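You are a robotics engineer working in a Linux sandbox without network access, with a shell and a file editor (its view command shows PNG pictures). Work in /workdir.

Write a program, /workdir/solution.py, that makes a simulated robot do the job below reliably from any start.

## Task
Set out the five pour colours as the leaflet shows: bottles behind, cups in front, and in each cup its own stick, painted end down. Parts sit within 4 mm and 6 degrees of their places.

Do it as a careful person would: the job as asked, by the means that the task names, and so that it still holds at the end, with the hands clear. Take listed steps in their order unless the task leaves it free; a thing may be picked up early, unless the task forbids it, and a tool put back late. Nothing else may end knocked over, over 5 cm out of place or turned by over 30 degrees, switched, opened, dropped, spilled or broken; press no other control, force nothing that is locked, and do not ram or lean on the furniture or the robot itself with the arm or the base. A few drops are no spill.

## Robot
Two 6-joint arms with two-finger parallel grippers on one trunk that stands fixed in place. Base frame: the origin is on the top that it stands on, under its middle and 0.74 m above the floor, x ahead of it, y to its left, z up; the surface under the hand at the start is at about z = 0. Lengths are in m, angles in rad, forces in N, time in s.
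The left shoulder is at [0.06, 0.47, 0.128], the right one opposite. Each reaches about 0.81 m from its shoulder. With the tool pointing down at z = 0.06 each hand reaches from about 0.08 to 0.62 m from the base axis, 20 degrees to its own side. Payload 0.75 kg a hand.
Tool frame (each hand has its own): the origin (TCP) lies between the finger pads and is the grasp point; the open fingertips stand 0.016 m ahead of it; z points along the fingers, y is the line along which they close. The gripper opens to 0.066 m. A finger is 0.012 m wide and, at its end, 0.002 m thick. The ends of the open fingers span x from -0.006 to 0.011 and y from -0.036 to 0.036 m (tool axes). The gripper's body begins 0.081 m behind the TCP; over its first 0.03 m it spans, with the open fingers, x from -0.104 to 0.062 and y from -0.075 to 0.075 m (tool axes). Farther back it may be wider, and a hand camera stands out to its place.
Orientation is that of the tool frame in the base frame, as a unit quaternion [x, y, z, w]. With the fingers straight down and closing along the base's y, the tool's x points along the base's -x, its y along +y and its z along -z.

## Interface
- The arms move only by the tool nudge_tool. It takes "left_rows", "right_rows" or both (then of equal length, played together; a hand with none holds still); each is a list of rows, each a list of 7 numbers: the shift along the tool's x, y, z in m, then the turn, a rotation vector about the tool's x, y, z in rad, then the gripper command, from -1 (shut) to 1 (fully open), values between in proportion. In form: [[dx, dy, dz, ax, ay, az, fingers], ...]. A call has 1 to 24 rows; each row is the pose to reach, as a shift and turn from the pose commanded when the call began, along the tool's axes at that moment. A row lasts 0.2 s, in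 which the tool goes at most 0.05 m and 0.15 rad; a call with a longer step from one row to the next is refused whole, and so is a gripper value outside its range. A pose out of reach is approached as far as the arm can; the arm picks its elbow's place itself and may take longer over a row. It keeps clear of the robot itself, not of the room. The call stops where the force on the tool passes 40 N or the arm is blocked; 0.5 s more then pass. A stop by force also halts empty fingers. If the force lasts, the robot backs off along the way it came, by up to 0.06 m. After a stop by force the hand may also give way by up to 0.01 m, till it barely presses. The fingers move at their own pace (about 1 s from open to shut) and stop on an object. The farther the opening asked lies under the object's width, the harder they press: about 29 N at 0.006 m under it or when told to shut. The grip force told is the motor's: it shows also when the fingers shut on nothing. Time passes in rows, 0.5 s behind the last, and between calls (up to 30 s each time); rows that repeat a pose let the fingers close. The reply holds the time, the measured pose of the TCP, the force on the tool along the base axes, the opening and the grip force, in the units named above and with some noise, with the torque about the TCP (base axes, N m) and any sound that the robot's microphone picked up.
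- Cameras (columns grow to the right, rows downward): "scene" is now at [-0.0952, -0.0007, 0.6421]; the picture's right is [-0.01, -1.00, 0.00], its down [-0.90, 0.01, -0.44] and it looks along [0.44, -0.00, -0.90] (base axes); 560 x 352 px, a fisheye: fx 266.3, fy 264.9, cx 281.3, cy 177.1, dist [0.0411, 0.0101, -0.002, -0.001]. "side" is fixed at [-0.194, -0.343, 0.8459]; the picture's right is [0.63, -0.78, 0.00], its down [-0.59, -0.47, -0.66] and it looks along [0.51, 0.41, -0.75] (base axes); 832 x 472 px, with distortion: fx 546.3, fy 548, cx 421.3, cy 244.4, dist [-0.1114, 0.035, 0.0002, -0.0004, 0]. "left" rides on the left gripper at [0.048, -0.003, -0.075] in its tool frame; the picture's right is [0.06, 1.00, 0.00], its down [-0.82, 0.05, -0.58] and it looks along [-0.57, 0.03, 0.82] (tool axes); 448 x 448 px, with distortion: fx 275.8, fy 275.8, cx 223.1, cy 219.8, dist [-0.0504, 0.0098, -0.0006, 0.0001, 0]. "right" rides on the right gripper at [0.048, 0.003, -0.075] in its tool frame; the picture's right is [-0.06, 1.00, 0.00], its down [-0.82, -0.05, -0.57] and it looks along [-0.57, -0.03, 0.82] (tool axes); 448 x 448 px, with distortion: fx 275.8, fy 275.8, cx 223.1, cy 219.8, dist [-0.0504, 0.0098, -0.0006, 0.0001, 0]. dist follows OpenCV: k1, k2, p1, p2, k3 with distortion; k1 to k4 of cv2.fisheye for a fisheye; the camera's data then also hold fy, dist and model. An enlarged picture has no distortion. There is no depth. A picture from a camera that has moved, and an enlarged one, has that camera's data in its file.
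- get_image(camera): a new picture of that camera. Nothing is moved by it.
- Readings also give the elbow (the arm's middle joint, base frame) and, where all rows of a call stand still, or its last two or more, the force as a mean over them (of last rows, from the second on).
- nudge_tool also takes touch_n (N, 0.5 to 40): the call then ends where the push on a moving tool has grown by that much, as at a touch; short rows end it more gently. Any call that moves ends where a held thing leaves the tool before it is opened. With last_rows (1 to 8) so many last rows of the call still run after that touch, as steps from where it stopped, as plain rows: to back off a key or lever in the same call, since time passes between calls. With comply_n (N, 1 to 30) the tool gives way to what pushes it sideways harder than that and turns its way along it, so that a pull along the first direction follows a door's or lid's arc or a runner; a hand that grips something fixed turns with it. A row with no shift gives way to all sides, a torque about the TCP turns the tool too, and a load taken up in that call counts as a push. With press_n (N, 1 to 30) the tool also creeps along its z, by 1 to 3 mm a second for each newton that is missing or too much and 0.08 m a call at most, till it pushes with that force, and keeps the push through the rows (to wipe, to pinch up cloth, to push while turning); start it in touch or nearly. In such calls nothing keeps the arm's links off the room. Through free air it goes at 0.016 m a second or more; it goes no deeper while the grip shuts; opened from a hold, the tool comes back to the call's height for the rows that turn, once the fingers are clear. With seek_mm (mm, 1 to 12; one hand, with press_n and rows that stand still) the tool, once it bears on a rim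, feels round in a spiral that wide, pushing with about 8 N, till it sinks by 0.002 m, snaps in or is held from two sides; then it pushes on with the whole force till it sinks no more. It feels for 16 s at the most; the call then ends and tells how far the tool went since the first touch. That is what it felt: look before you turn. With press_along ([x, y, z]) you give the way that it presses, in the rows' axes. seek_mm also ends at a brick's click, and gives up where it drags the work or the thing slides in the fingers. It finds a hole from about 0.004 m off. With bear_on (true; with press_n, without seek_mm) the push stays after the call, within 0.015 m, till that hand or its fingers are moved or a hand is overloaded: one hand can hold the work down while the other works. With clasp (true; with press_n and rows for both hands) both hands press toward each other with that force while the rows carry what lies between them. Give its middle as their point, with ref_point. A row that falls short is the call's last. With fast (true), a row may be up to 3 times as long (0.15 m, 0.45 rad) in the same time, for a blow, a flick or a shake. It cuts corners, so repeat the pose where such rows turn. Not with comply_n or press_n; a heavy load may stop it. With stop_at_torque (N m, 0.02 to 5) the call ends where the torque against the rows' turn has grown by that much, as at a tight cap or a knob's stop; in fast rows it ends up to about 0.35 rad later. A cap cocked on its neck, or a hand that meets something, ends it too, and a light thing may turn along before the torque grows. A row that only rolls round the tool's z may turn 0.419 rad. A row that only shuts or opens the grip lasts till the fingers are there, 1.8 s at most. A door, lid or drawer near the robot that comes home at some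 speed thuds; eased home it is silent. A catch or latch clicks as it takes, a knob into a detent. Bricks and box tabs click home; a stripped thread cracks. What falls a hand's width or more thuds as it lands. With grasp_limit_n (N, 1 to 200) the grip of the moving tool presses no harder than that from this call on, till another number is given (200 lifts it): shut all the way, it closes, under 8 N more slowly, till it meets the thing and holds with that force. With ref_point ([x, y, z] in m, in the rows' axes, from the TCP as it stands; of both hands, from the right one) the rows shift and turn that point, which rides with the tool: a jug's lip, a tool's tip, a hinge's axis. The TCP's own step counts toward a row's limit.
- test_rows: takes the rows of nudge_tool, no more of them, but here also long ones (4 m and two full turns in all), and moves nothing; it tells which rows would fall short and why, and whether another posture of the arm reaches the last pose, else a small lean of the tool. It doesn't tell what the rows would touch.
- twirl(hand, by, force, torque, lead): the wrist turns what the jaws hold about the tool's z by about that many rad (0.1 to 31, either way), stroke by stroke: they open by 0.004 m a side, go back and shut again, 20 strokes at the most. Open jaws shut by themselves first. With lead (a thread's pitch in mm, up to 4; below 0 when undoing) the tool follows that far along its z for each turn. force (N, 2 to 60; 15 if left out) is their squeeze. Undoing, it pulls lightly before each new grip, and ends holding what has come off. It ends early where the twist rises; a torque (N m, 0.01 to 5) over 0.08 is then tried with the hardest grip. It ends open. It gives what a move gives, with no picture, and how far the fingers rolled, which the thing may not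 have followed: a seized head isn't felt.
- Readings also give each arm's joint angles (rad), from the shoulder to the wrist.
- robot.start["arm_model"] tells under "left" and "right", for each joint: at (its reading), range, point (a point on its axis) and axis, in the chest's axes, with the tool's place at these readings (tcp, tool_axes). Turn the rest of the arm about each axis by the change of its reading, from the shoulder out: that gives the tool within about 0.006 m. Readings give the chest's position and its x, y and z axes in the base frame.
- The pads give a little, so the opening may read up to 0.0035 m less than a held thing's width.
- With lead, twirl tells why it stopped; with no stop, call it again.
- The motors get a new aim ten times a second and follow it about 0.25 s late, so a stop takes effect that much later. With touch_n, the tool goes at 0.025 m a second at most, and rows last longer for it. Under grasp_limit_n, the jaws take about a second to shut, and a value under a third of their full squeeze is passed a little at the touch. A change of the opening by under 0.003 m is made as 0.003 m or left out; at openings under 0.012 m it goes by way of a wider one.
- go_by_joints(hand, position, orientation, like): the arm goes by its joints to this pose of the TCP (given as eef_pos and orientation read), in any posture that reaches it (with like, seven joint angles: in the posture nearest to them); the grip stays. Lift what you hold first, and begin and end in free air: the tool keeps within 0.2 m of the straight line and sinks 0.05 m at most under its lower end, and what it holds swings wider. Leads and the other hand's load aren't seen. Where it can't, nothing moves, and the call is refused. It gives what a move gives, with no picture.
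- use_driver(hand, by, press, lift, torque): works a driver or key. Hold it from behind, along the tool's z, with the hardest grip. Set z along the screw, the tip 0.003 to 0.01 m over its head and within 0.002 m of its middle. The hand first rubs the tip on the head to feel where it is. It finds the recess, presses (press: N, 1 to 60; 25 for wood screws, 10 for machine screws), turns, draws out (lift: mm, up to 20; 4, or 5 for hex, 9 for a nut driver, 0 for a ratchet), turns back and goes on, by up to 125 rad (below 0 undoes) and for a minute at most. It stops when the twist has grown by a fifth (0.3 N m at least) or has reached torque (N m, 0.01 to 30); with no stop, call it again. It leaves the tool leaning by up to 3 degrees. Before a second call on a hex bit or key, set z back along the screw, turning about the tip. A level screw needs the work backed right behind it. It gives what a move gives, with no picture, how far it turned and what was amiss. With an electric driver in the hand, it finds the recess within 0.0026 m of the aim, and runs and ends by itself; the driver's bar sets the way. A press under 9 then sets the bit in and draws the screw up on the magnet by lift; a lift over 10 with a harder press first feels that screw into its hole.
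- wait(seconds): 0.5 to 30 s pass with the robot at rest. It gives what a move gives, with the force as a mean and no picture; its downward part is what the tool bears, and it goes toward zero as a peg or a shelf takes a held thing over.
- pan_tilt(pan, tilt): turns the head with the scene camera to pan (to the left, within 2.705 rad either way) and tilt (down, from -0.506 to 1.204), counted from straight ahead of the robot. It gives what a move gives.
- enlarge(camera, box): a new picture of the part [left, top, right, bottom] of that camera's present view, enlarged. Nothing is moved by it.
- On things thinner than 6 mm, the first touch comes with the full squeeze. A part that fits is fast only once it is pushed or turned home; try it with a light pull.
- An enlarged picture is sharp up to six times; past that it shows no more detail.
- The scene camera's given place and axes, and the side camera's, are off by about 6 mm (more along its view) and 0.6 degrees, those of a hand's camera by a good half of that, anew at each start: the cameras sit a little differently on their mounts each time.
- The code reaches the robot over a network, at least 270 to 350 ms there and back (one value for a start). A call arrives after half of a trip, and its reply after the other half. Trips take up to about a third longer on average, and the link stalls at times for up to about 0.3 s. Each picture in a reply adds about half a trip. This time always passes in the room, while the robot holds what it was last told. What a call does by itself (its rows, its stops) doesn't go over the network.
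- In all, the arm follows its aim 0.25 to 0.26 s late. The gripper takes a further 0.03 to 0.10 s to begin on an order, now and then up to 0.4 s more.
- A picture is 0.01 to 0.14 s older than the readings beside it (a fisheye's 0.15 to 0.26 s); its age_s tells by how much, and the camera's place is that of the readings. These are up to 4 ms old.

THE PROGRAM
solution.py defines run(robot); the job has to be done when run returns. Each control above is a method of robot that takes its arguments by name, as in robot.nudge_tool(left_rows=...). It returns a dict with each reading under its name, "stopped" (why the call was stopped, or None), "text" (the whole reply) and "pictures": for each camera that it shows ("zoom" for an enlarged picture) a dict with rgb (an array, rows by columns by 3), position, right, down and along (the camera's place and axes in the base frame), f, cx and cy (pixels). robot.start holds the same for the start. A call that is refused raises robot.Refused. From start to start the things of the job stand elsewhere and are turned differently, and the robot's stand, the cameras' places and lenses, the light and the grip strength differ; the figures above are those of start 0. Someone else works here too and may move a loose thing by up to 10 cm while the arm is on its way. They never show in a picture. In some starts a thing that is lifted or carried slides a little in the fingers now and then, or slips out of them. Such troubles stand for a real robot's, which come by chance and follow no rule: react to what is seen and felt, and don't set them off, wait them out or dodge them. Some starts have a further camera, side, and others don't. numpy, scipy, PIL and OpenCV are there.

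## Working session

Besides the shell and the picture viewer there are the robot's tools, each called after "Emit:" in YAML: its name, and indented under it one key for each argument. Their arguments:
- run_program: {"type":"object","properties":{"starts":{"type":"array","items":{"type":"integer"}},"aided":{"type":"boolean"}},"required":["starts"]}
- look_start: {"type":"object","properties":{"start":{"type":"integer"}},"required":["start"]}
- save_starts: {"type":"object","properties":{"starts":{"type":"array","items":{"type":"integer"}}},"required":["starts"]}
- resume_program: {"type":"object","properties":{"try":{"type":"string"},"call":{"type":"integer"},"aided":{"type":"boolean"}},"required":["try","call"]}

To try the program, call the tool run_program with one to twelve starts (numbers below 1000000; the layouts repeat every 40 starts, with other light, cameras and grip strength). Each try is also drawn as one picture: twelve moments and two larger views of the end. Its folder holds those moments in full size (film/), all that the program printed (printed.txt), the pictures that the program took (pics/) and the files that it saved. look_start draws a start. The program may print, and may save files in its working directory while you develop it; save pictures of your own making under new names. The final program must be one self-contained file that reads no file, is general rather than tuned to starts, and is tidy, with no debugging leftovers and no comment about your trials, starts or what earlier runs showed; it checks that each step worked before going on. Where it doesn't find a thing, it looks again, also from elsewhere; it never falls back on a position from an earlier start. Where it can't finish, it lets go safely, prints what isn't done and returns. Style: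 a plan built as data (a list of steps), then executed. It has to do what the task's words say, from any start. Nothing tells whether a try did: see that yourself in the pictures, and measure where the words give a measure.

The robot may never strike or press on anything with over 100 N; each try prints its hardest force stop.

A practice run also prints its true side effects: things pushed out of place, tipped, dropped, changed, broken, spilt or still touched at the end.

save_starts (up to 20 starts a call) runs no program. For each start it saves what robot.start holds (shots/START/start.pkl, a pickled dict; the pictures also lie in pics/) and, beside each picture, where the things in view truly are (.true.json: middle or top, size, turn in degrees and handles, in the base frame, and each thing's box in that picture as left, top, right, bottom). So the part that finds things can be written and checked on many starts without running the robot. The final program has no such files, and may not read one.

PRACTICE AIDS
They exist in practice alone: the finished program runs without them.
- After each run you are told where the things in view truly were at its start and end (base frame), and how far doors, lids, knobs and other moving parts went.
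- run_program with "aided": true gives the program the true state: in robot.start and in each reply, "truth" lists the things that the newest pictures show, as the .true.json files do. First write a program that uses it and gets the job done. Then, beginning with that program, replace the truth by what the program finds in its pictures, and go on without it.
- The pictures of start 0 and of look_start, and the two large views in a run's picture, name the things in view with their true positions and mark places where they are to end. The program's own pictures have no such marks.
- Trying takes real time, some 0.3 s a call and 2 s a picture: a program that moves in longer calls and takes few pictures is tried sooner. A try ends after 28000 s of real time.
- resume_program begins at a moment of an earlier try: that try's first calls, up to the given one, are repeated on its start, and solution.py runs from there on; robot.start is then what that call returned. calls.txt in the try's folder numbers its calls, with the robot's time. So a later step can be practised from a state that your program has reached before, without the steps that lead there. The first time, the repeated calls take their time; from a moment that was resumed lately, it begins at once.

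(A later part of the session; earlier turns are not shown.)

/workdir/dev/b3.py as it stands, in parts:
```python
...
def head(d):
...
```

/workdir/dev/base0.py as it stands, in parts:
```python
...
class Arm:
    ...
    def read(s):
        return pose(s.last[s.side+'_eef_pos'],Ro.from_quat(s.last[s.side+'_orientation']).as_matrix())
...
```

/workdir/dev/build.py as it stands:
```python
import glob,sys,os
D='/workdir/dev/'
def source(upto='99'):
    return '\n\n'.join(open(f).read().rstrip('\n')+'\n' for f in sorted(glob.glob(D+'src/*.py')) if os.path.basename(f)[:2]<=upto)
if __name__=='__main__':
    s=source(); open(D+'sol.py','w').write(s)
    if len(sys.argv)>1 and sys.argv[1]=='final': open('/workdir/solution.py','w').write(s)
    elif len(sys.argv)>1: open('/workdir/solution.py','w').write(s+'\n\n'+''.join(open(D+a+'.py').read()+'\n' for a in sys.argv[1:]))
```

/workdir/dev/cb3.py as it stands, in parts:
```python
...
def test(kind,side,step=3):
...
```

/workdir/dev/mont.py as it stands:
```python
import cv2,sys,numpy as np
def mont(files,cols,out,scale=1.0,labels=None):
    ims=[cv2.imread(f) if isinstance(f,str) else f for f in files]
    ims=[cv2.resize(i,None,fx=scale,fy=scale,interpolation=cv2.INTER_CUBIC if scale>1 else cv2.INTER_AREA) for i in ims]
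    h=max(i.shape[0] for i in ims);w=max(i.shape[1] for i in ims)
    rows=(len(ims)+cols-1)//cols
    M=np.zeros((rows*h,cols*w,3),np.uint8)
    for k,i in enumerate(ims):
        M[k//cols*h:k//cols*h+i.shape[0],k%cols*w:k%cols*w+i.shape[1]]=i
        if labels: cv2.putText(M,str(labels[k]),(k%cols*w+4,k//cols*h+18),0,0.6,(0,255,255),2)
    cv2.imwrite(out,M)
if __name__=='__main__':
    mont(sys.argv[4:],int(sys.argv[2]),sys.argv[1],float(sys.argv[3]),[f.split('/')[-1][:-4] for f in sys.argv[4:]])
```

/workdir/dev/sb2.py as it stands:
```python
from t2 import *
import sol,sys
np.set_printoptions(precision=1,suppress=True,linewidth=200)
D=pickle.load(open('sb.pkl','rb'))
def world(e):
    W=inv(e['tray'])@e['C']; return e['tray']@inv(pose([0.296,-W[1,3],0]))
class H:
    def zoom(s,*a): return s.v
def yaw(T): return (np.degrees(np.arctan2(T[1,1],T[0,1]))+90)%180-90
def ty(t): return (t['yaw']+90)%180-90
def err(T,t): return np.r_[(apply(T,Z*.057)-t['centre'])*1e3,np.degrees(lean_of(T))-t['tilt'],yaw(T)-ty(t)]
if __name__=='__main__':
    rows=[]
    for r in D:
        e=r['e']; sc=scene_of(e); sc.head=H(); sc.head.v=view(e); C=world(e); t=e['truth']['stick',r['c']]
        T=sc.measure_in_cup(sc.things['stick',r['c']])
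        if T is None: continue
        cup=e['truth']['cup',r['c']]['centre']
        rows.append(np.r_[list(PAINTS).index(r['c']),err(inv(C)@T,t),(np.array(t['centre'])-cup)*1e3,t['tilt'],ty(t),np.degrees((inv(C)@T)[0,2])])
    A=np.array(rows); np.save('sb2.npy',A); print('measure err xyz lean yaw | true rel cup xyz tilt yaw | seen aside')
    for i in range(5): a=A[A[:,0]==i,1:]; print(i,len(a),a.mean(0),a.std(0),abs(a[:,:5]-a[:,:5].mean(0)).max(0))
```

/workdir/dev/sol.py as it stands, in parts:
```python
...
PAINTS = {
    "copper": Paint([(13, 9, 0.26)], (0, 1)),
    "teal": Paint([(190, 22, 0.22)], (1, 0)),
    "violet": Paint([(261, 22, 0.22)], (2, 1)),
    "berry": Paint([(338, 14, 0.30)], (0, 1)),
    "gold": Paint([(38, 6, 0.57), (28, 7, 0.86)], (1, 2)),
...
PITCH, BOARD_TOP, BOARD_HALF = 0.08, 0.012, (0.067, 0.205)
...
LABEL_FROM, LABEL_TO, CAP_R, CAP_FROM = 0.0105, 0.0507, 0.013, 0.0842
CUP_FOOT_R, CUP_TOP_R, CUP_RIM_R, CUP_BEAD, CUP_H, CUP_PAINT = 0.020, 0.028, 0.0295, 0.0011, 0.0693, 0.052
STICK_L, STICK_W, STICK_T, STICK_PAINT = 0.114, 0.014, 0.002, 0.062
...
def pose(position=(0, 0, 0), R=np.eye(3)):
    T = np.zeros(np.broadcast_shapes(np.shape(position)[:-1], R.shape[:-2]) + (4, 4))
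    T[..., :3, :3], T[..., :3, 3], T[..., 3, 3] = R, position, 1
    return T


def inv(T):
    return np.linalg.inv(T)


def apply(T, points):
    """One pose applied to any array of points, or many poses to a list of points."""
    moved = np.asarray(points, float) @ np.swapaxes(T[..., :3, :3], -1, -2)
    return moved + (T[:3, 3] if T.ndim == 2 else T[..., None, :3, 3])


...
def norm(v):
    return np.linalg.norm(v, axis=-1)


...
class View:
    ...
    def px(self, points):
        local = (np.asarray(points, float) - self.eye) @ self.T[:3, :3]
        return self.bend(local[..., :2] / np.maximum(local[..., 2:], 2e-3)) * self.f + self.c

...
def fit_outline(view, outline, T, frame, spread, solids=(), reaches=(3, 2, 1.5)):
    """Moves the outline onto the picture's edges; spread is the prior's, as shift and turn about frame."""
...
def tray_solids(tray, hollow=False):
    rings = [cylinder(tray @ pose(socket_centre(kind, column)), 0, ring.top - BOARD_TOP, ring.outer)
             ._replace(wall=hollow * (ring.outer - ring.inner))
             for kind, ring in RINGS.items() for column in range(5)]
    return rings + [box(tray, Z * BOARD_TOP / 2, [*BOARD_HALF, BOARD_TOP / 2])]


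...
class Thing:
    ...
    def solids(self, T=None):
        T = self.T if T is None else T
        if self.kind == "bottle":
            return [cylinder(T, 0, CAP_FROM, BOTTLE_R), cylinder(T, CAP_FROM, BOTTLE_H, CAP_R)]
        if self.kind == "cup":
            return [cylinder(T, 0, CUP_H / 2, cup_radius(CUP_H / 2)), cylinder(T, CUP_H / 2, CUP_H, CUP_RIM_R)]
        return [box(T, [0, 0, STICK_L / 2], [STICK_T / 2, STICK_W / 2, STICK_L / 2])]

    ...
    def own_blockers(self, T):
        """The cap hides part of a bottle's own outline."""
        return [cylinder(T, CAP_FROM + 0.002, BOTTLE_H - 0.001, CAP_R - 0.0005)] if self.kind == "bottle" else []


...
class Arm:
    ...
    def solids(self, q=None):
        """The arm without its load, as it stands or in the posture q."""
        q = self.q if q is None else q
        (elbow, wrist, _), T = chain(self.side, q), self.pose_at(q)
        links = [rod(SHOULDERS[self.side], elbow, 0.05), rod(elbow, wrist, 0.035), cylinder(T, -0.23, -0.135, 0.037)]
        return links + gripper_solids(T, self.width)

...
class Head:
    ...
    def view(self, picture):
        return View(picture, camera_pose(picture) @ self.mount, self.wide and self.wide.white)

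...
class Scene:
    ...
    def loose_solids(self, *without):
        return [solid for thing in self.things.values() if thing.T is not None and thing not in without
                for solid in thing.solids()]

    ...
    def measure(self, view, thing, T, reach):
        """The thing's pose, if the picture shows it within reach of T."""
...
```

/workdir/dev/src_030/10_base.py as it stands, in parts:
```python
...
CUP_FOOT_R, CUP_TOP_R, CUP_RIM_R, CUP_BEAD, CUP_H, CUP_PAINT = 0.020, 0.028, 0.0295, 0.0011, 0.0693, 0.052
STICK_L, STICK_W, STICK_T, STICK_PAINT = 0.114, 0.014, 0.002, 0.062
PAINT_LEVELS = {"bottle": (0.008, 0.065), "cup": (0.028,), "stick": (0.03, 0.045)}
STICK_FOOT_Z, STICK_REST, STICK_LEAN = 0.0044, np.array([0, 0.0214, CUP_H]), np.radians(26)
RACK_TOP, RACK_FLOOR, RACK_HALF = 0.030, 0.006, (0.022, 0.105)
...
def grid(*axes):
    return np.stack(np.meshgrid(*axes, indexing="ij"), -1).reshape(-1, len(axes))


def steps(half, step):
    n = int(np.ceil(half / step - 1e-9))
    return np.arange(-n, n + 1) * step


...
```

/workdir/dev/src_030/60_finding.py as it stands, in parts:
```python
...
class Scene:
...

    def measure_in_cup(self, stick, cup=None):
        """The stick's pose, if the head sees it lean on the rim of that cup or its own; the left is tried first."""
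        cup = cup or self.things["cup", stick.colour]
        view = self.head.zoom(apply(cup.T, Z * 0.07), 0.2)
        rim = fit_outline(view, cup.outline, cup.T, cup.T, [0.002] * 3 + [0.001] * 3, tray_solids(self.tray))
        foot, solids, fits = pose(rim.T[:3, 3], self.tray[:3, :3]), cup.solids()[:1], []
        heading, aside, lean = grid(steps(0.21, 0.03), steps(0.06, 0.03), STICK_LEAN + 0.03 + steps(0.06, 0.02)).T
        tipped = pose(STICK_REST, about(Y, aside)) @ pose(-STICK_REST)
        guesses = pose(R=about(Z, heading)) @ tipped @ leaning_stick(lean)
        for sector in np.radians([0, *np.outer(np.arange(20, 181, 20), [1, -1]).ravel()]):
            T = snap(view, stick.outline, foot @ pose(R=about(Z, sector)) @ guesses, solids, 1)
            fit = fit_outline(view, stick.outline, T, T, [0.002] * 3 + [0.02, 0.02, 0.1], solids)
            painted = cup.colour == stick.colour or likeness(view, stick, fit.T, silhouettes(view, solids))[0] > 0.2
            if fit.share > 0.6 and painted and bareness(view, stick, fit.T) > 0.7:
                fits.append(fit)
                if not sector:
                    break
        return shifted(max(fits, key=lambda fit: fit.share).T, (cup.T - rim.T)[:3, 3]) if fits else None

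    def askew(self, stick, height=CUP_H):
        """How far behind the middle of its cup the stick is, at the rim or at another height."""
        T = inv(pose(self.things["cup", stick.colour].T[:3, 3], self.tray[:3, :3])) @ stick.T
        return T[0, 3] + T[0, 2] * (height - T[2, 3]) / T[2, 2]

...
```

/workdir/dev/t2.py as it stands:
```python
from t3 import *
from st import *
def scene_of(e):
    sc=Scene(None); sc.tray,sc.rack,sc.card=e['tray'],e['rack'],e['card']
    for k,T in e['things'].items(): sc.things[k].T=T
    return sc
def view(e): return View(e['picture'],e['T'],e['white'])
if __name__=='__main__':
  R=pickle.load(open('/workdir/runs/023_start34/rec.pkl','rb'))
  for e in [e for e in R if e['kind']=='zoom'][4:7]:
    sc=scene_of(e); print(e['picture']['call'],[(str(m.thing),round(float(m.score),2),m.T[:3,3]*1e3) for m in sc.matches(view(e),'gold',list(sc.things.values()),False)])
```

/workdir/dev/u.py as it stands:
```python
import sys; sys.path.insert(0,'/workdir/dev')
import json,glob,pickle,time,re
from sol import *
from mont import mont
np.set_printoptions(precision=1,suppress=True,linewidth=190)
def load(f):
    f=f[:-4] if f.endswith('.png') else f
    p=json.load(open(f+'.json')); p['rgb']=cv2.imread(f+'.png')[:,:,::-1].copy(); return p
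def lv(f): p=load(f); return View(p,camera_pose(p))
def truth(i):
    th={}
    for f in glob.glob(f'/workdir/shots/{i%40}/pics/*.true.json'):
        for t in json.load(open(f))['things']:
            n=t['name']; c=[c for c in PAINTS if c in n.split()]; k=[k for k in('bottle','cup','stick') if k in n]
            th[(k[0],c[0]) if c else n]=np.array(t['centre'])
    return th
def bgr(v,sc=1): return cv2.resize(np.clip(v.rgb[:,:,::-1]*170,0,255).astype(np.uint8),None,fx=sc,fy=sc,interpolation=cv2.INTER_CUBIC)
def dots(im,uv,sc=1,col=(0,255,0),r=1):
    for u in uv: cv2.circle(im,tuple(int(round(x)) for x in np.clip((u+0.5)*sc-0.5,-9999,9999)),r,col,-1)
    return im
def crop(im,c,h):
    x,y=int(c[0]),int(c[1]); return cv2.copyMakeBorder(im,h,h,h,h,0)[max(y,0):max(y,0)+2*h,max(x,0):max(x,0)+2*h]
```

Emit:
resume_program:
  try: "029_start105"
  call: 543
  aided: true

```text
start 105: the program ran to its end; ended at 4481 s after 2312 calls; force stops 0; side effects: none; picture: runs/031_start105/film.png
truly, at the start (base frame, m): sealed copper bottle middle [0.199, -0.219, 0.052], turned -132.0 degrees; copper class cup middle [0.401, 0.446, 0.035], turned -95.0 degrees; copper tipped stick middle [0.455, -0.083, 0.063], turned -90.0 degrees; sealed teal bottle middle [0.446, -0.242, 0.052], turned -135.0 degrees; teal class cup middle [0.398, 0.546, 0.035], turned -71.0 degrees; teal tipped stick middle [0.455, 0.037, 0.063], turned -90.0 degrees; sealed violet bottle middle [0.329, -0.164, 0.052], turned -95.0 degrees; violet class cup middle [0.478, 0.203, 0.035], turned 73.0 degrees; violet tipped stick middle [0.455, -0.123, 0.063], turned -90.0 degrees; sealed berry bottle middle [0.361, -0.1, 0.052], turned -44.0 degrees; berry class cup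 middle [0.264, 0.45, 0.035], turned 154.0 degrees; berry tipped stick middle [0.455, 0.002, 0.063], turned -90.0 degrees; sealed gold bottle middle [0.379, -0.23, 0.052], turned 113.0 degrees; gold class cup middle [0.202, 0.585, 0.035], turned 71.0 degrees; gold tipped stick middle [0.455, -0.043, 0.063], turned -90.0 degrees; colours leaflet middle [0.705, 0.247, 0.133], turned -94.0 degrees
truly, at the end (base frame, m): sealed copper bottle middle [0.333, 0.31, 0.064], turned -152.0 degrees; copper class cup middle [0.26, 0.308, 0.047], turned -134.0 degrees; copper tipped stick middle [0.261, 0.322, 0.067], turned 1.0 degrees; sealed teal bottle middle [0.333, 0.23, 0.064], turned -115.0 degrees; teal class cup middle [0.261, 0.229, 0.047], turned -106.0 degrees; teal tipped stick middle [0.261, 0.243, 0.067], turned 179.0 degrees; sealed violet bottle middle [0.333, 0.15, 0.064], turned -155.0 degrees; violet class cup middle [0.261, 0.148, 0.047], turned 71.0 degrees; violet tipped stick middle [0.262, 0.163, 0.067], turned 179.0 degrees; sealed berry bottle middle [0.333, 0.07, 0.064], turned -34.0 degrees; berry class cup middle [0.26, 0.068, 0.047], turned 114.0 degrees; berry tipped stick middle [0.261, 0.085, 0.069], turned -1.0 degrees; sealed gold bottle middle [0.332, -0.009, 0.064], turned 133.0 degrees; gold class cup middle [0.261, -0.012, 0.047], turned 12.0 degrees; gold tipped stick middle [0.261, 0.004, 0.068], turned -2.0 degrees
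```

```bash
cd /workdir/dev; cat > e5.py <<'E'
from u import *
import sys
D=pickle.load(open(sys.argv[1]+'/exp5.pkl','rb'))
A=np.array([[list(PAINTS).index(r['c']),r['lean'],(r['dy']-r['miss'][1])*1e3,(r['dz']-r['miss'][2])*1e3,r['t1']['tilt'],r['t2']['tilt'],r['t3']['tilt'],*(np.array(r['t1']['centre'])-r['c1']['centre'])*1e3,*(np.array(r['t3']['centre'])-r['c3']['centre'])*1e3,(r['t3']['yaw']+90)%180-90] for r in D])
print(len(A),'changed after opening',(A[:,5]!=A[:,6]).sum(), 'by>1',(abs(A[:,5]-A[:,6])>1).sum())
for lean in sorted(set(A[:,1])):
  a=A[A[:,1]==lean]; print('lean',lean)
  for zl,zh in ((4,9),(2.5,4),(1,2.5),(-.5,1),(-2,-.5),(-9,-2)):
    print('z %4.1f'%zl,' | '.join(('%-24s'%' '.join('%d'%x for x in a[(a[:,3]>=zl)&(a[:,3]<zh)&(a[:,2]>=yl)&(a[:,2]<yh),6])) for yl,yh in ((-9,-2.5),(-2.5,-1),(-1,.5),(.5,9))))
print(A[A[:,6]-A[:,1]>=4])
E
python3 e5.py ../runs/031_start105
```

```text
180 changed after opening 0 by>1 0
lean 23.0
z  4.0 25 25 24 26 25           | 24 23 24 24              | 24 23 24                 | 22 22                   
z  2.5 26 25 26 25              | 24 25                    | 23 23 23 24 23 23        | 23 23 23                
z  1.0 26 25 27 26 26 26 26     | 25 24 24 26              | 23 31                    | 23 31 23                
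z -0.5 25 26 26 26 25 27 27 26 26 28 26 25 26 | 25 25 25 25 26 25 26 24 25 25 25 | 23 24 24 24 24 23 24 24 24 23 25 23 | 23 23 23 23 24 23 23    
z -2.0 26 26 27                 |                          | 24 25                    |                         
z -9.0                          |                          |                          |                         
lean 26.0
z  4.0 28 27 28 28 29 28        | 27 27 27                 | 26 26 25 25              | 25 26 31                
z  2.5 29 28                    | 31 28 27                 | 26 26 26 26 26           | 31 26 26                
z  1.0 29 29                    | 28 28                    | 27 26 26 27 27 26        | 27                      
z -0.5 31 29 27 29 30 30 29 30 28 31 29 29 29 29 | 29 28 28 28 28 28 28 27 28 28 28 27 | 27 26 26 27 27 27 27 26 27 27 27 | 25 27 26 31 26 27 26    
z -2.0 31 30                    | 28                       |                          |                         
z -9.0                          |                          |                          |                         
[[ 0.  26.   1.1  3.4 26.  31.  31.   1.  16.  23.   0.  12.  18.   3. ]
 [ 2.  26.  -2.3  3.8 26.  31.  31.   1.  12.  24.   0.  13.  18.   3. ]
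 [ 4.  26.  -3.4 -0.4 27.  31.  31.   2.  11.  20.   2.  12.  18.  -6. ]
 [ 2.  23.   0.7  2.3 23.  31.  31.   1.  17.  24.  -1.  13.  19.   5. ]
 [ 0.  23.  -3.5 -0.1 24.  27.  27.   3.  12.  22.   2.  15.  20.   0. ]
 [ 1.  23.  -4.3  1.3 23.  27.  27.   1.  12.  22.   1.  15.  20.   2. ]
 [ 2.  23.  -4.   0.3 24.  27.  27.   2.  12.  22.   1.  15.  20.  -1. ]
 [ 2.  26.  -4.7 -0.4 27.  30.  30.   1.  10.  20.   1.  13.  19.   0. ]
 [ 3.  26.  -5.   0.4 26.  30.  30.   2.  10.  21.   1.  13.  19.  -2. ]
 [ 4.  23.  -3.5 -0.8 24.  27.  27.   1.  12.  22.   1.  15.  20.  -2. ]
 [ 4.  26.  -4.4 -0.2 27.  30.  30.   0.  10.  20.   0.  13.  19.   6. ]
 [ 1.  26.  -2.9 -1.2 28.  31.  31.   3.  10.  20.   1.  13.  19.   0. ]
 [ 1.  26.  -2.7 -0.8 27.  30.  30.   1.  12.  20.   0.  14.  19.   3. ]
 [ 1.  26.  -4.6  0.5 26.  31.  31.   1.   9.  21.   0.  12.  18.   0. ]
 [ 1.  23.  -5.4  0.  23.  28.  28.   2.  11.  22.   1.  15.  20.  -1. ]
 [ 0.  26.   1.5  0.6 26.  31.  31.   0.  17.  20.   0.  12.  19.   3. ]
 [ 1.  26.   2.2  5.  26.  31.  31.   0.  17.  25.   0.  13.  18.   1. ]
 [ 3.  23.  -0.   1.8 23.  31.  31.   0.  17.  23.   0.  12.  18.   1. ]]
```

```bash
cd /workdir/dev; cat > e5b.py <<'E'
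from u import *
import sys
np.set_printoptions(precision=2,suppress=True,linewidth=200)
D=pickle.load(open(sys.argv[1]+'/exp5.pkl','rb'))
Y_=lambda t:(t['yaw']+90)%180-90
A=np.array([[r['lean'],r['dy']*1e3,r['dz']*1e3,*(r['miss']*1e3),r['t1']['tilt'],r['t3']['tilt'],Y_(r['t1']),Y_(r['t3']),(r['t1']['centre'][0]-r['c1']['centre'][0])*1e3,(r['t3']['centre'][0]-r['c3']['centre'][0])*1e3] for r in D])
for zl,zh in ((-3,-2),(-2,-1),(-1,0),(0,1),(1,3),(3,5)):
    a=A[(A[:,2]>=zl)&(A[:,2]<zh)]; print(zl,len(a),'miss',a[:,3:6].mean(0),a[:,3:6].std(0),'tilt held',(a[:,6]-a[:,0]).mean().round(2),'dyaw',(a[:,9]-a[:,8]).std().round(2),'dx',(a[:,11]-a[:,10]).mean().round(2),(a[:,11]-a[:,10]).std().round(2))
gap=-(A[:,1]-A[:,4]); h=A[:,2]-A[:,5]
for lo,hi in ((-3,0),(0,1),(1,2),(2,3),(3,6)):
  for name,m in (('floor',h<1),('air',h>=1)):
    a=A[(gap>=lo)&(gap<hi)&m]; print(lo,name,len(a),'yaw held',a[:,8].mean().round(1),a[:,8].std().round(1),'after',a[:,9].mean().round(1),a[:,9].std().round(1),'x held',a[:,10].mean().round(1),a[:,10].std().round(1),'after',a[:,11].mean().round(1),a[:,11].std().round(1))
E
python3 e5b.py ../runs/031_start105; grep -c TROUBLE ../runs/031_start105/log.txt
```

```text
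-3 30 miss [-2.36  0.81 -2.39] [0.9  0.75 0.44] tilt held 0.8 dyaw 1.25 dx -0.3 0.53
-2 20 miss [-1.29  0.47 -1.55] [0.98 0.48 0.39] tilt held 0.3 dyaw 1.92 dx -0.15 0.36
-1 25 miss [-0.72  0.39 -0.95] [0.52 0.53 0.45] tilt held 0.0 dyaw 1.4 dx -0.04 0.34
0 26 miss [-0.48  0.25 -0.55] [0.47 0.54 0.6 ] tilt held -0.15 dyaw 0.94 dx 0.04 0.44
1 39 miss [-0.59  0.25 -0.46] [0.4  0.5  0.76] tilt held -0.05 dyaw 1.58 dx -0.33 0.52
3 40 miss [-0.4   0.18 -0.45] [0.52 0.43 0.71] tilt held -0.05 dyaw 1.46 dx -0.25 0.49
-3 floor 26 yaw held 0.4 0.6 after -0.4 1.4 x held 1.0 0.8 after 0.9 0.8
-3 air 24 yaw held 0.5 0.8 after 1.2 1.8 x held 0.4 0.5 after 0.1 0.7
0 floor 13 yaw held 0.5 0.8 after 0.6 1.4 x held 0.7 1.0 after 0.5 1.0
0 air 17 yaw held 0.4 0.6 after 0.8 1.4 x held 0.3 0.8 after 0.1 0.7
1 floor 19 yaw held 0.2 0.6 after -0.2 1.6 x held 0.6 0.9 after 0.6 0.7
1 air 12 yaw held 0.4 0.6 after 0.3 1.3 x held 0.5 0.5 after 0.3 0.5
2 floor 15 yaw held 0.3 0.8 after -0.1 2.1 x held 1.2 0.8 after 0.8 0.7
2 air 14 yaw held 0.6 0.5 after 1.6 1.6 x held 0.4 0.8 after 0.1 0.7
3 floor 22 yaw held 0.2 0.7 after -0.0 2.2 x held 0.8 1.0 after 0.7 0.7
3 air 18 yaw held 0.2 0.6 after 0.8 1.6 x held 0.3 0.7 after -0.1 0.5
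0
```

```bash
cd /workdir/dev; cp sol.py /tmp/sol_keep.py; for v in "0.0295, 0.0011, 0.0700" "0.0297, 0.0011, 0.0697" "0.0298, 0.0011, 0.0693"; do python3 - "$v" <<'E'
import sys,build
s=build.source().replace("0.0295, 0.0011, 0.0693",sys.argv[1]); open('sol.py','w').write(s)
E
echo "== $v"; python3 cb2.py | sed -n '2p;6p;10p;11p' | cut -c1-60; python3 -c "
from cb3 import *
test('cup','left',8)" | sed -n 2,3p | cut -c1-50; done; python3 build.py
```

```text
== 0.0295, 0.0011, 0.0700
0 [ -1.22   0.75   0.56  -0.62   0.33   0.55  -1.2    0.72  
2 [ -1.23   0.79   0.33  -0.61   0.34   0.32  -1.21   0.76  
4 [ -0.9    0.09   0.2   -0.75   0.31   0.2   -0.79   0.03  
    [1.12 0.36 1.07 0.88 0.44 1.07 1.02 0.35 1.01 0.33 0.26 
[-0.33  0.11 -0.64  0.01  0.05  0.21  1.    0.6  -
[0.73 0.64 0.75 0.18 0.15 0.11 1.13 0.89 0.78 0.12
== 0.0297, 0.0011, 0.0697
0 [ -1.01   0.31   0.13  -0.31  -0.01   0.13  -0.98   0.29  
2 [ -1.     0.38  -0.07  -0.3   -0.01  -0.08  -0.97   0.36  
4 [ -0.77  -0.2   -0.1   -0.46  -0.03  -0.1   -0.73  -0.23  
    [0.92 0.48 0.84 0.72 0.44 0.84 0.85 0.5  0.84 0.3  0.27 
[-0.27  0.07 -0.51  0.15 -0.13  0.27  1.    0.6  -
[0.74 0.65 0.85 0.17 0.17 0.15 1.13 0.89 0.78 0.12
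== 0.0298, 0.0011, 0.0693
0 [ -0.83   0.06   0.14  -0.15  -0.2    0.14  -0.8    0.04  
2 [ -0.81   0.11  -0.06  -0.13  -0.2   -0.07  -0.78   0.09  
4 [ -0.73  -0.35   0.04  -0.34  -0.17   0.03  -0.66  -0.38  
    [0.84 0.52 0.89 0.7  0.43 0.89 0.8  0.54 0.86 0.31 0.27 
[-0.28  0.07 -0.18  0.26 -0.24  0.41  1.    0.6  -
[0.77 0.66 0.89 0.18 0.2  0.18 1.13 0.89 0.78 0.12
```

```bash
cd /workdir/dev; sed -i 's/0.0295, 0.0011, 0.0693/0.0298, 0.0011, 0.0693/' src/10_base.py; python3 build.py; cat > cb4.py <<'E'
from t2 import *
import sol
np.set_printoptions(precision=2,suppress=True,linewidth=200)
ALL=pickle.load(open('cb.pkl','rb'))
def world(e):
    W=inv(e['tray'])@e['C']; return e['tray']@inv(pose([0.296,-W[1,3],0]))
for kind,side in (('cup','left'),('bottle','left'),('bottle','right')):
    rows=[]
    for r in [r for r in ALL if r['k'][0]==kind and r['after']['side']==side][::2]:
        e=r['after']; sc=scene_of(e); v=view(e); th=sc.things[r['k']]; C=world(e); t=e['truth'][r['k']]
        T0=C@pose(np.array(t['centre'])*[1,1,0]+Z*BOARD_TOP)
        T=sc.measure(v,th,T0,0.004)
        if T is None: continue
        f=fit_outline(v,th.outline,T,pose(T[:3,3]),[0.004]*3+[0.04]*3,sc.solids(th)[3:]+th.own_blockers(T))
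        g=fit_outline(v,tray_outline,e['tray'],pose(T0[:3,3]),[0.004]*3+[0.03]*3,sc.loose_solids(th)+th.solids(T0))
        L=inv(T0)@f.T; rows.append(np.r_[L[:3,3]*1e3,np.degrees(L[:2,2]),np.degrees((inv(e['tray'])@g.T)[:2,2]),np.degrees(e['tray'][:2,2]),(inv(T0)@T)[:3,3]*1e3,apply(inv(T0)@T,Z*0.069)[:2]*1e3])
    A=np.array(rows); print(kind,side,len(A),'foot(3) axis(2) trayfit axis(2) tray axis(2) | measured foot(3), top(2)'); print(np.median(A,0)); print(A.std(0))
E
time python3 cb4.py; grep -n "def survey" -A34 src/60_finding.py | cut -d- -f2-
```

```text
cup left 99 foot(3) axis(2) trayfit axis(2) tray axis(2) | measured foot(3), top(2)
[-1.13  0.2   0.16  0.79 -0.33  0.07  0.05 -0.   -0.   -0.82  0.07 -0.01 -0.17 -0.14]
[0.63 0.69 0.46 0.39 0.44 0.63 0.23 0.   0.   0.52 0.49 0.47 0.46 0.38]
bottle left 55 foot(3) axis(2) trayfit axis(2) tray axis(2) | measured foot(3), top(2)
[ 1.36 -1.09 -2.37 -0.79  0.67 -0.02 -0.01 -0.   -0.    1.04 -0.89 -2.97  0.51 -0.42]
[1.73 1.32 0.78 1.24 1.09 0.38 0.22 0.   0.   0.99 0.92 0.78 0.38 0.55]
bottle right 50 foot(3) axis(2) trayfit axis(2) tray axis(2) | measured foot(3), top(2)
[ 0.1   0.24 -2.2   0.21  0.34  0.   -0.06 -0.   -0.    0.31  0.4  -2.29  0.25  0.46]
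[1.67 1.6  1.28 1.24 1.29 0.23 0.16 0.   0.   1.16 1.08 0.57 0.62 0.52]
180:    def survey(self):
        for pan, tilt in HEAD_POSES:
            self.head.face(pan, tilt)
            if self.tray is None:
                self.level()
            if self.tray is not None:
                if self.order is None:
                    self.read_leaflet()
                self.search(self.sweep(), (0.5, 0.4, LIKELY), fallen=False)
            if self.order and not self.lost():
                break
        if self.order is None:
            raise Trouble("the tray or the leaflet was not found")

    def place_rack(self):
        """The rack is taken to be under the sticks that stand in it."""
        feet = np.array([thing.T[:3, 3] for thing in self.things.values()
                         if thing.kind == "stick" and thing.T is not None and lean_of(thing.T) < 0.2])
        if len(feet):
            row = feet[norm((feet - feet[cdist(feet, feet).sum(1).argmin()]) / [0.02, 0.14, 1]) < 1]
            self.rack = pose((row.min(0) + row.max(0)) / 2 * [1, 1, 0], self.tray[:3, :3])

    def level(self):
        """Finds the tray, and corrects the head camera's mount so that the tray lies flat on the table."""
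        rough = find_tray(self.head.zoom([0.3, 0.1, 0], 0.42), (0.3, 0.1), (0.1, 0.16))
        if rough is not None:
            view = self.head.zoom(rough[:3, 3], 0.24)
            seen = find_tray(view, rough[:3, 3], (0.015, 0.015))
            if seen is not None:
                self.tray = pose(seen[:3, 3] * [1, 1, 0], swing(seen[:3, 2], Z) @ seen[:3, :3])
                self.head.mount = self.head.mount @ inv(view.T) @ self.tray @ inv(seen) @ view.T
                self.head.look()

    def read_leaflet(self):
        card = find_card(self.head.zoom([0.62, 0.1, 0.12], 0.5))
real	0m29.015s
user	0m28.391s
sys	0m0.435s
```

```bash
cd /workdir/dev; cat > sb6.py <<'E'
from sb2 import *
S=[r for r in D if r['held'] is not None and r['d'][:3] in('022','025','028','029')]
ims=[]
for c in PAINTS:
    row=[]
    for r in [r for r in S if r['c']==c][::7][:4]:
        e=r['held']['e']; v=view(e); x=r['held']['arm']; hold=r['e']['arms'][r['held']['side']=='right']['hold']; T=x['T']@hold
        im=bgr(v); dots(im,v.px(apply(T,[[0,.011,.062],[0,-.011,.062],[0,.011,0],[0,-.011,0]])),r=2)
        row.append(crop(im,v.px(apply(T,Z*.05)),110))
    for r in [r for r in S if r['c']==c][::11][:2]:
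        e=r['e']; v=view(e); row.append(cv2.resize(crop(bgr(v),v.px(apply(e['things']['cup',c],[0,.01,.07])),55),None,fx=2,fy=2,interpolation=cv2.INTER_CUBIC))
    ims.append(np.hstack(row))
cv2.imwrite('/tmp/m.png',np.vstack(ims))
E
python3 sb6.py
```

```text
(no output)
```

View /tmp/m.png

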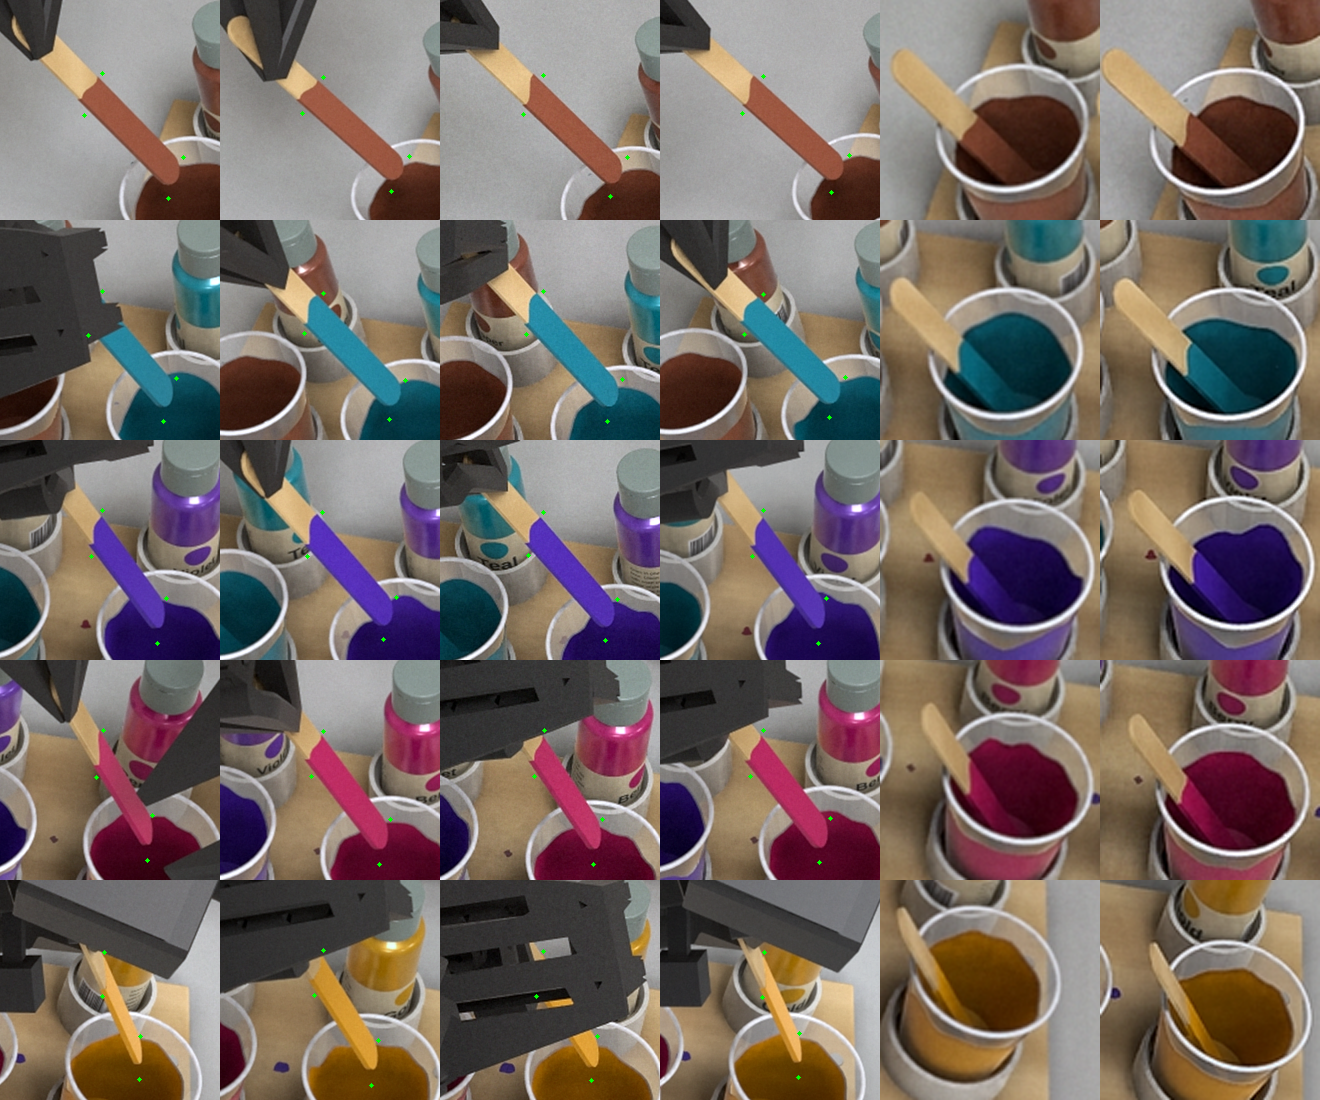

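```bash
cd /workdir/dev; cat > sb7.py <<'E'
from u import *
import glob,os
out=[]
for d in sorted(glob.glob('/workdir/runs/02[2589]_*')):
    R=[e for e in pickle.load(open(d+'/rec.pkl','rb')) if e['C'] is not None and e['kind']=='zoom']
    for c in PAINTS:
        for k in (0,1):
            idx=[i for i,e in enumerate(R) if e['arms'][k]['load']==('stick',c)]
            for run in np.split(idx,np.where(np.diff(idx)>1)[0]+1) if idx else []:
                seq=[R[i] for i in run]
                if run[-1]+1>=len(R): continue
                last=seq[-1]; t=last['truth'].get(('stick',c))
                if t['call']!=last['picture']['call'] or not 20<t['tilt']<32 or t['centre'][0]>.28: continue
                out.append(dict(d=os.path.basename(d),c=c,k=k,seq=seq,final=R[run[-1]+1]['arms'][k]['hold']))
pickle.dump(out,open('sb7.pkl','wb')); print(len(out))
E
python3 sb7.py; cat > sb8.py <<'E'
from sb2 import *
S=pickle.load(open('sb7.pkl','rb'))
rows=[]
for r in S:
    k=r['k']; last=r['seq'][-1]; C=world(last); t=last['truth']['stick',r['c']]; T=inv(C)@last['arms'][k]['T']
    holds=[e['arms'][k]['hold'] for e in r['seq']]+[r['final']]
    hover=[norm((e['arms'][k]['T']-last['arms'][k]['T'])[:3,3])<0.025 for e in r['seq']]; first=hover.index(True)
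    def E(h): x=T@h; e=err(x,t); return np.r_[e[:3],np.degrees(x[0,2])]
    rows.append(np.r_[list(PAINTS).index(r['c']),k,E(holds[0]),E(holds[first]),E(holds[-1]),np.mean([E(h) for h in holds[first:]],0)])
A=np.array(rows); print('grip | before hover | final | mean of hover   (x y z aside)')
mad=lambda a:1.48*np.median(abs(a-np.median(a,0)),0)
for i in range(5):
  for k in (0,1):
    a=A[(A[:,0]==i)&(A[:,1]==k),2:]
    if len(a)>2: print(i,'LR'[k],len(a),np.median(a,0)); print('      ',mad(a)); print('   sd ',a.std(0))
E
python3 sb8.py
```

```text
130
grip | before hover | final | mean of hover   (x y z aside)
0 L 25 [-0.3  0.6  1.7 -0.3 -1.   1.1 -0.4 -0.2 -0.5 -0.4  0.6 -0.  -0.6 -0.2  0.2 -0.1]
       [0.9 0.8 1.5 0.5 1.  0.7 1.  0.2 0.6 0.4 0.8 0.1 0.7 0.5 0.7 0.2]
   sd  [0.7 1.1 2.  0.4 0.9 1.2 1.9 0.4 0.6 0.3 1.1 0.2 0.7 0.4 1.4 0.2]
1 L 24 [-0.5 -0.3 -0.5 -0.6 -0.2  0.3 -1.4  0.1 -0.1 -0.2  0.1  0.4 -0.2 -0.  -0.7  0.1]
       [0.6 0.5 0.4 0.7 0.6 0.6 1.2 0.4 0.7 0.3 0.6 0.4 0.6 0.6 0.9 0.3]
   sd  [0.9 0.4 0.5 1.  0.8 0.7 1.1 0.7 0.5 0.3 0.7 0.3 0.6 0.5 0.8 0.3]
2 L 24 [-0.  -0.6 -0.5 -0.4 -0.6  0.3 -1.  -0.4 -0.5 -0.1  0.8  0.1 -0.5 -0.1  0.2 -0.1]
       [1.3 0.8 2.  0.4 1.3 1.  1.  0.3 0.5 0.4 0.7 0.4 0.8 0.4 0.7 0.2]
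   sd  [1.1 0.7 1.8 0.5 1.  0.9 1.1 0.7 0.5 0.3 1.  0.5 0.6 0.4 1.  0.4]
3 L 24 [-0.5  0.  -0.  -0.7 -0.6  0.7 -0.1 -0.5  0.   0.2  1.1  0.7 -0.2  0.3  0.7 -0. ]
       [0.8 0.9 1.8 0.7 0.7 1.3 2.6 0.5 0.7 0.6 1.6 0.4 0.7 0.8 1.8 0.2]
   sd  [1.  0.9 1.8 0.6 0.8 1.1 2.3 0.5 0.9 0.6 1.8 0.4 0.8 0.6 1.8 0.2]
4 L 5 [-1.1 -0.7 -1.2 -0.3  0.2  1.3 -5.4  0.4  1.1  0.3 -0.9  0.3 -0.2  0.7 -3.   0.3]
       [1.8 0.5 0.4 0.7 0.2 0.2 0.4 0.5 0.5 0.9 1.  0.1 1.4 0.8 1.7 0.2]
   sd  [1.6 0.5 0.3 1.  2.1 1.1 2.  0.7 0.9 0.6 2.  0.5 0.8 0.7 1.8 0.4]
4 R 24 [-0.2 -0.4 -1.4 -0.3 -0.3 -2.5 -1.9 -0.5  0.8  0.  -0.3  0.8  0.3 -0.5 -0.7  0. ]
       [0.8 0.7 0.7 1.  0.7 0.8 1.2 1.  1.  1.5 2.2 1.1 0.8 0.7 1.  0.4]
   sd  [0.8 1.8 2.7 0.9 0.7 1.5 1.2 0.9 1.  1.7 1.8 0.7 0.7 1.3 1.1 0.4]
```

```bash
cd /workdir/dev; python3 - <<'E'
import re
def sub(f,a,b):
    s=open(f).read(); assert s.count(a)==1,(f,a,s.count(a)); open(f,'w').write(s.replace(a,b))
sub('src/10_base.py','np.radians(26)','np.radians(25)')
sub('src/60_finding.py','''        rim = fit_outline(view, cup.outline, cup.T, cup.T, [0.002] * 3 + [0.001] * 3, tray_solids(self.tray))
        foot, solids, fits = pose(rim.T[:3, 3], self.tray[:3, :3]), cup.solids()[:1], []
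        heading, aside, lean = grid(steps(0.21, 0.03), steps(0.06, 0.03), STICK_LEAN + 0.03 + steps(0.06, 0.02)).T
''','''        rim = fit_outline(view, cup.outline, cup.T, cup.T, [0.002] * 3 + [0.001] * 3, tray_solids(self.tray))
        foot, solids, fits = self.under_rim(rim.T), cup.solids()[:1], []
        heading, aside, lean = grid(steps(0.21, 0.03), steps(0.06, 0.03), STICK_LEAN + 0.03 + steps(0.08, 0.02)).T
''')
sub('src/60_finding.py','''    def measure_in_cup(self''','''    def under_rim(self, T):
        """The tray's axes, set where a cup seen at T stands if judged by its rim, which shows best."""
        return pose(apply(T, Z * CUP_H) - Z * CUP_H, self.tray[:3, :3])

    def measure_in_cup(self''')
sub('src/60_finding.py','''inv(pose(self.things["cup", stick.colour].T[:3, 3], self.tray[:3, :3])) @ stick.T''','''inv(self.under_rim(self.things["cup", stick.colour].T)) @ stick.T''')
E
python3 build.py; cat > sb9.py <<'E'
from sb2 import *
rows=[]
for r in D:
    e=r['e']; sc=scene_of(e); sc.head=H(); sc.head.v=view(e); C=world(e); t=e['truth']['stick',r['c']]; st=sc.things['stick',r['c']]
    st.T=sc.measure_in_cup(st)
    if st.T is None: print('none',r['d'],r['c']); continue
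    L=inv(sc.under_rim(sc.things['cup',r['c']].T))@st.T; cup=e['truth']['cup',r['c']]['centre']
    rows.append(np.r_[list(PAINTS).index(r['c']),t['tilt'],ty(t),(t['centre'][0]-cup[0])*1e3,np.degrees(np.arctan2(L[1,2],L[2,2])),-np.degrees(sc.askew(st)/STICK_REST[1]),sc.askew(st,0.056)*1e3,apply(L,Z*STICK_L)*1e3])
A=np.array(rows); np.save('sb9.npy',A)
for i in range(5):
    a=A[A[:,0]==i]; print(i,'yaw err',(a[:,5]-a[:,2]).mean().round(1),(a[:,5]-a[:,2]).std().round(1),'mid x err',(a[:,6]-a[:,3]).mean().round(1),(a[:,6]-a[:,3]).std().round(1))
    print('   stay',np.percentile(a[a[:,1]<=27,4],[5,25,50,75,95,100]),' slid',np.sort(a[a[:,1]>=30,4]))
E
python3 sb9.py
```

```text
0 yaw err 1.1 1.6 mid x err -0.0 0.6
   stay [22.1 23.8 26.1 27.  27.9 28.3]  slid [30.8]
1 yaw err -0.1 1.5 mid x err 0.2 0.9
   stay [22.5 24.4 26.6 29.4 31.5 32.2]  slid [22.7 23.  29.  31.2 32.4]
2 yaw err 0.7 1.4 mid x err -0.6 0.8
   stay [25.4 26.5 27.6 29.2 31.2 31.8]  slid [30.5 30.7 31.6 32.2]
3 yaw err 1.0 1.4 mid x err -1.0 0.6
   stay [26.3 27.4 27.8 28.6 30.2 31.9]  slid [29.7 30.8 30.8 31.2 32.3 32.3]
4 yaw err 0.9 1.8 mid x err -0.5 0.9
   stay [24.9 26.1 26.6 27.6 29.9 31.1]  slid [28.9 29.5 29.5 30.  30.3 30.4 30.5 30.6 31.7 32.4]
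```

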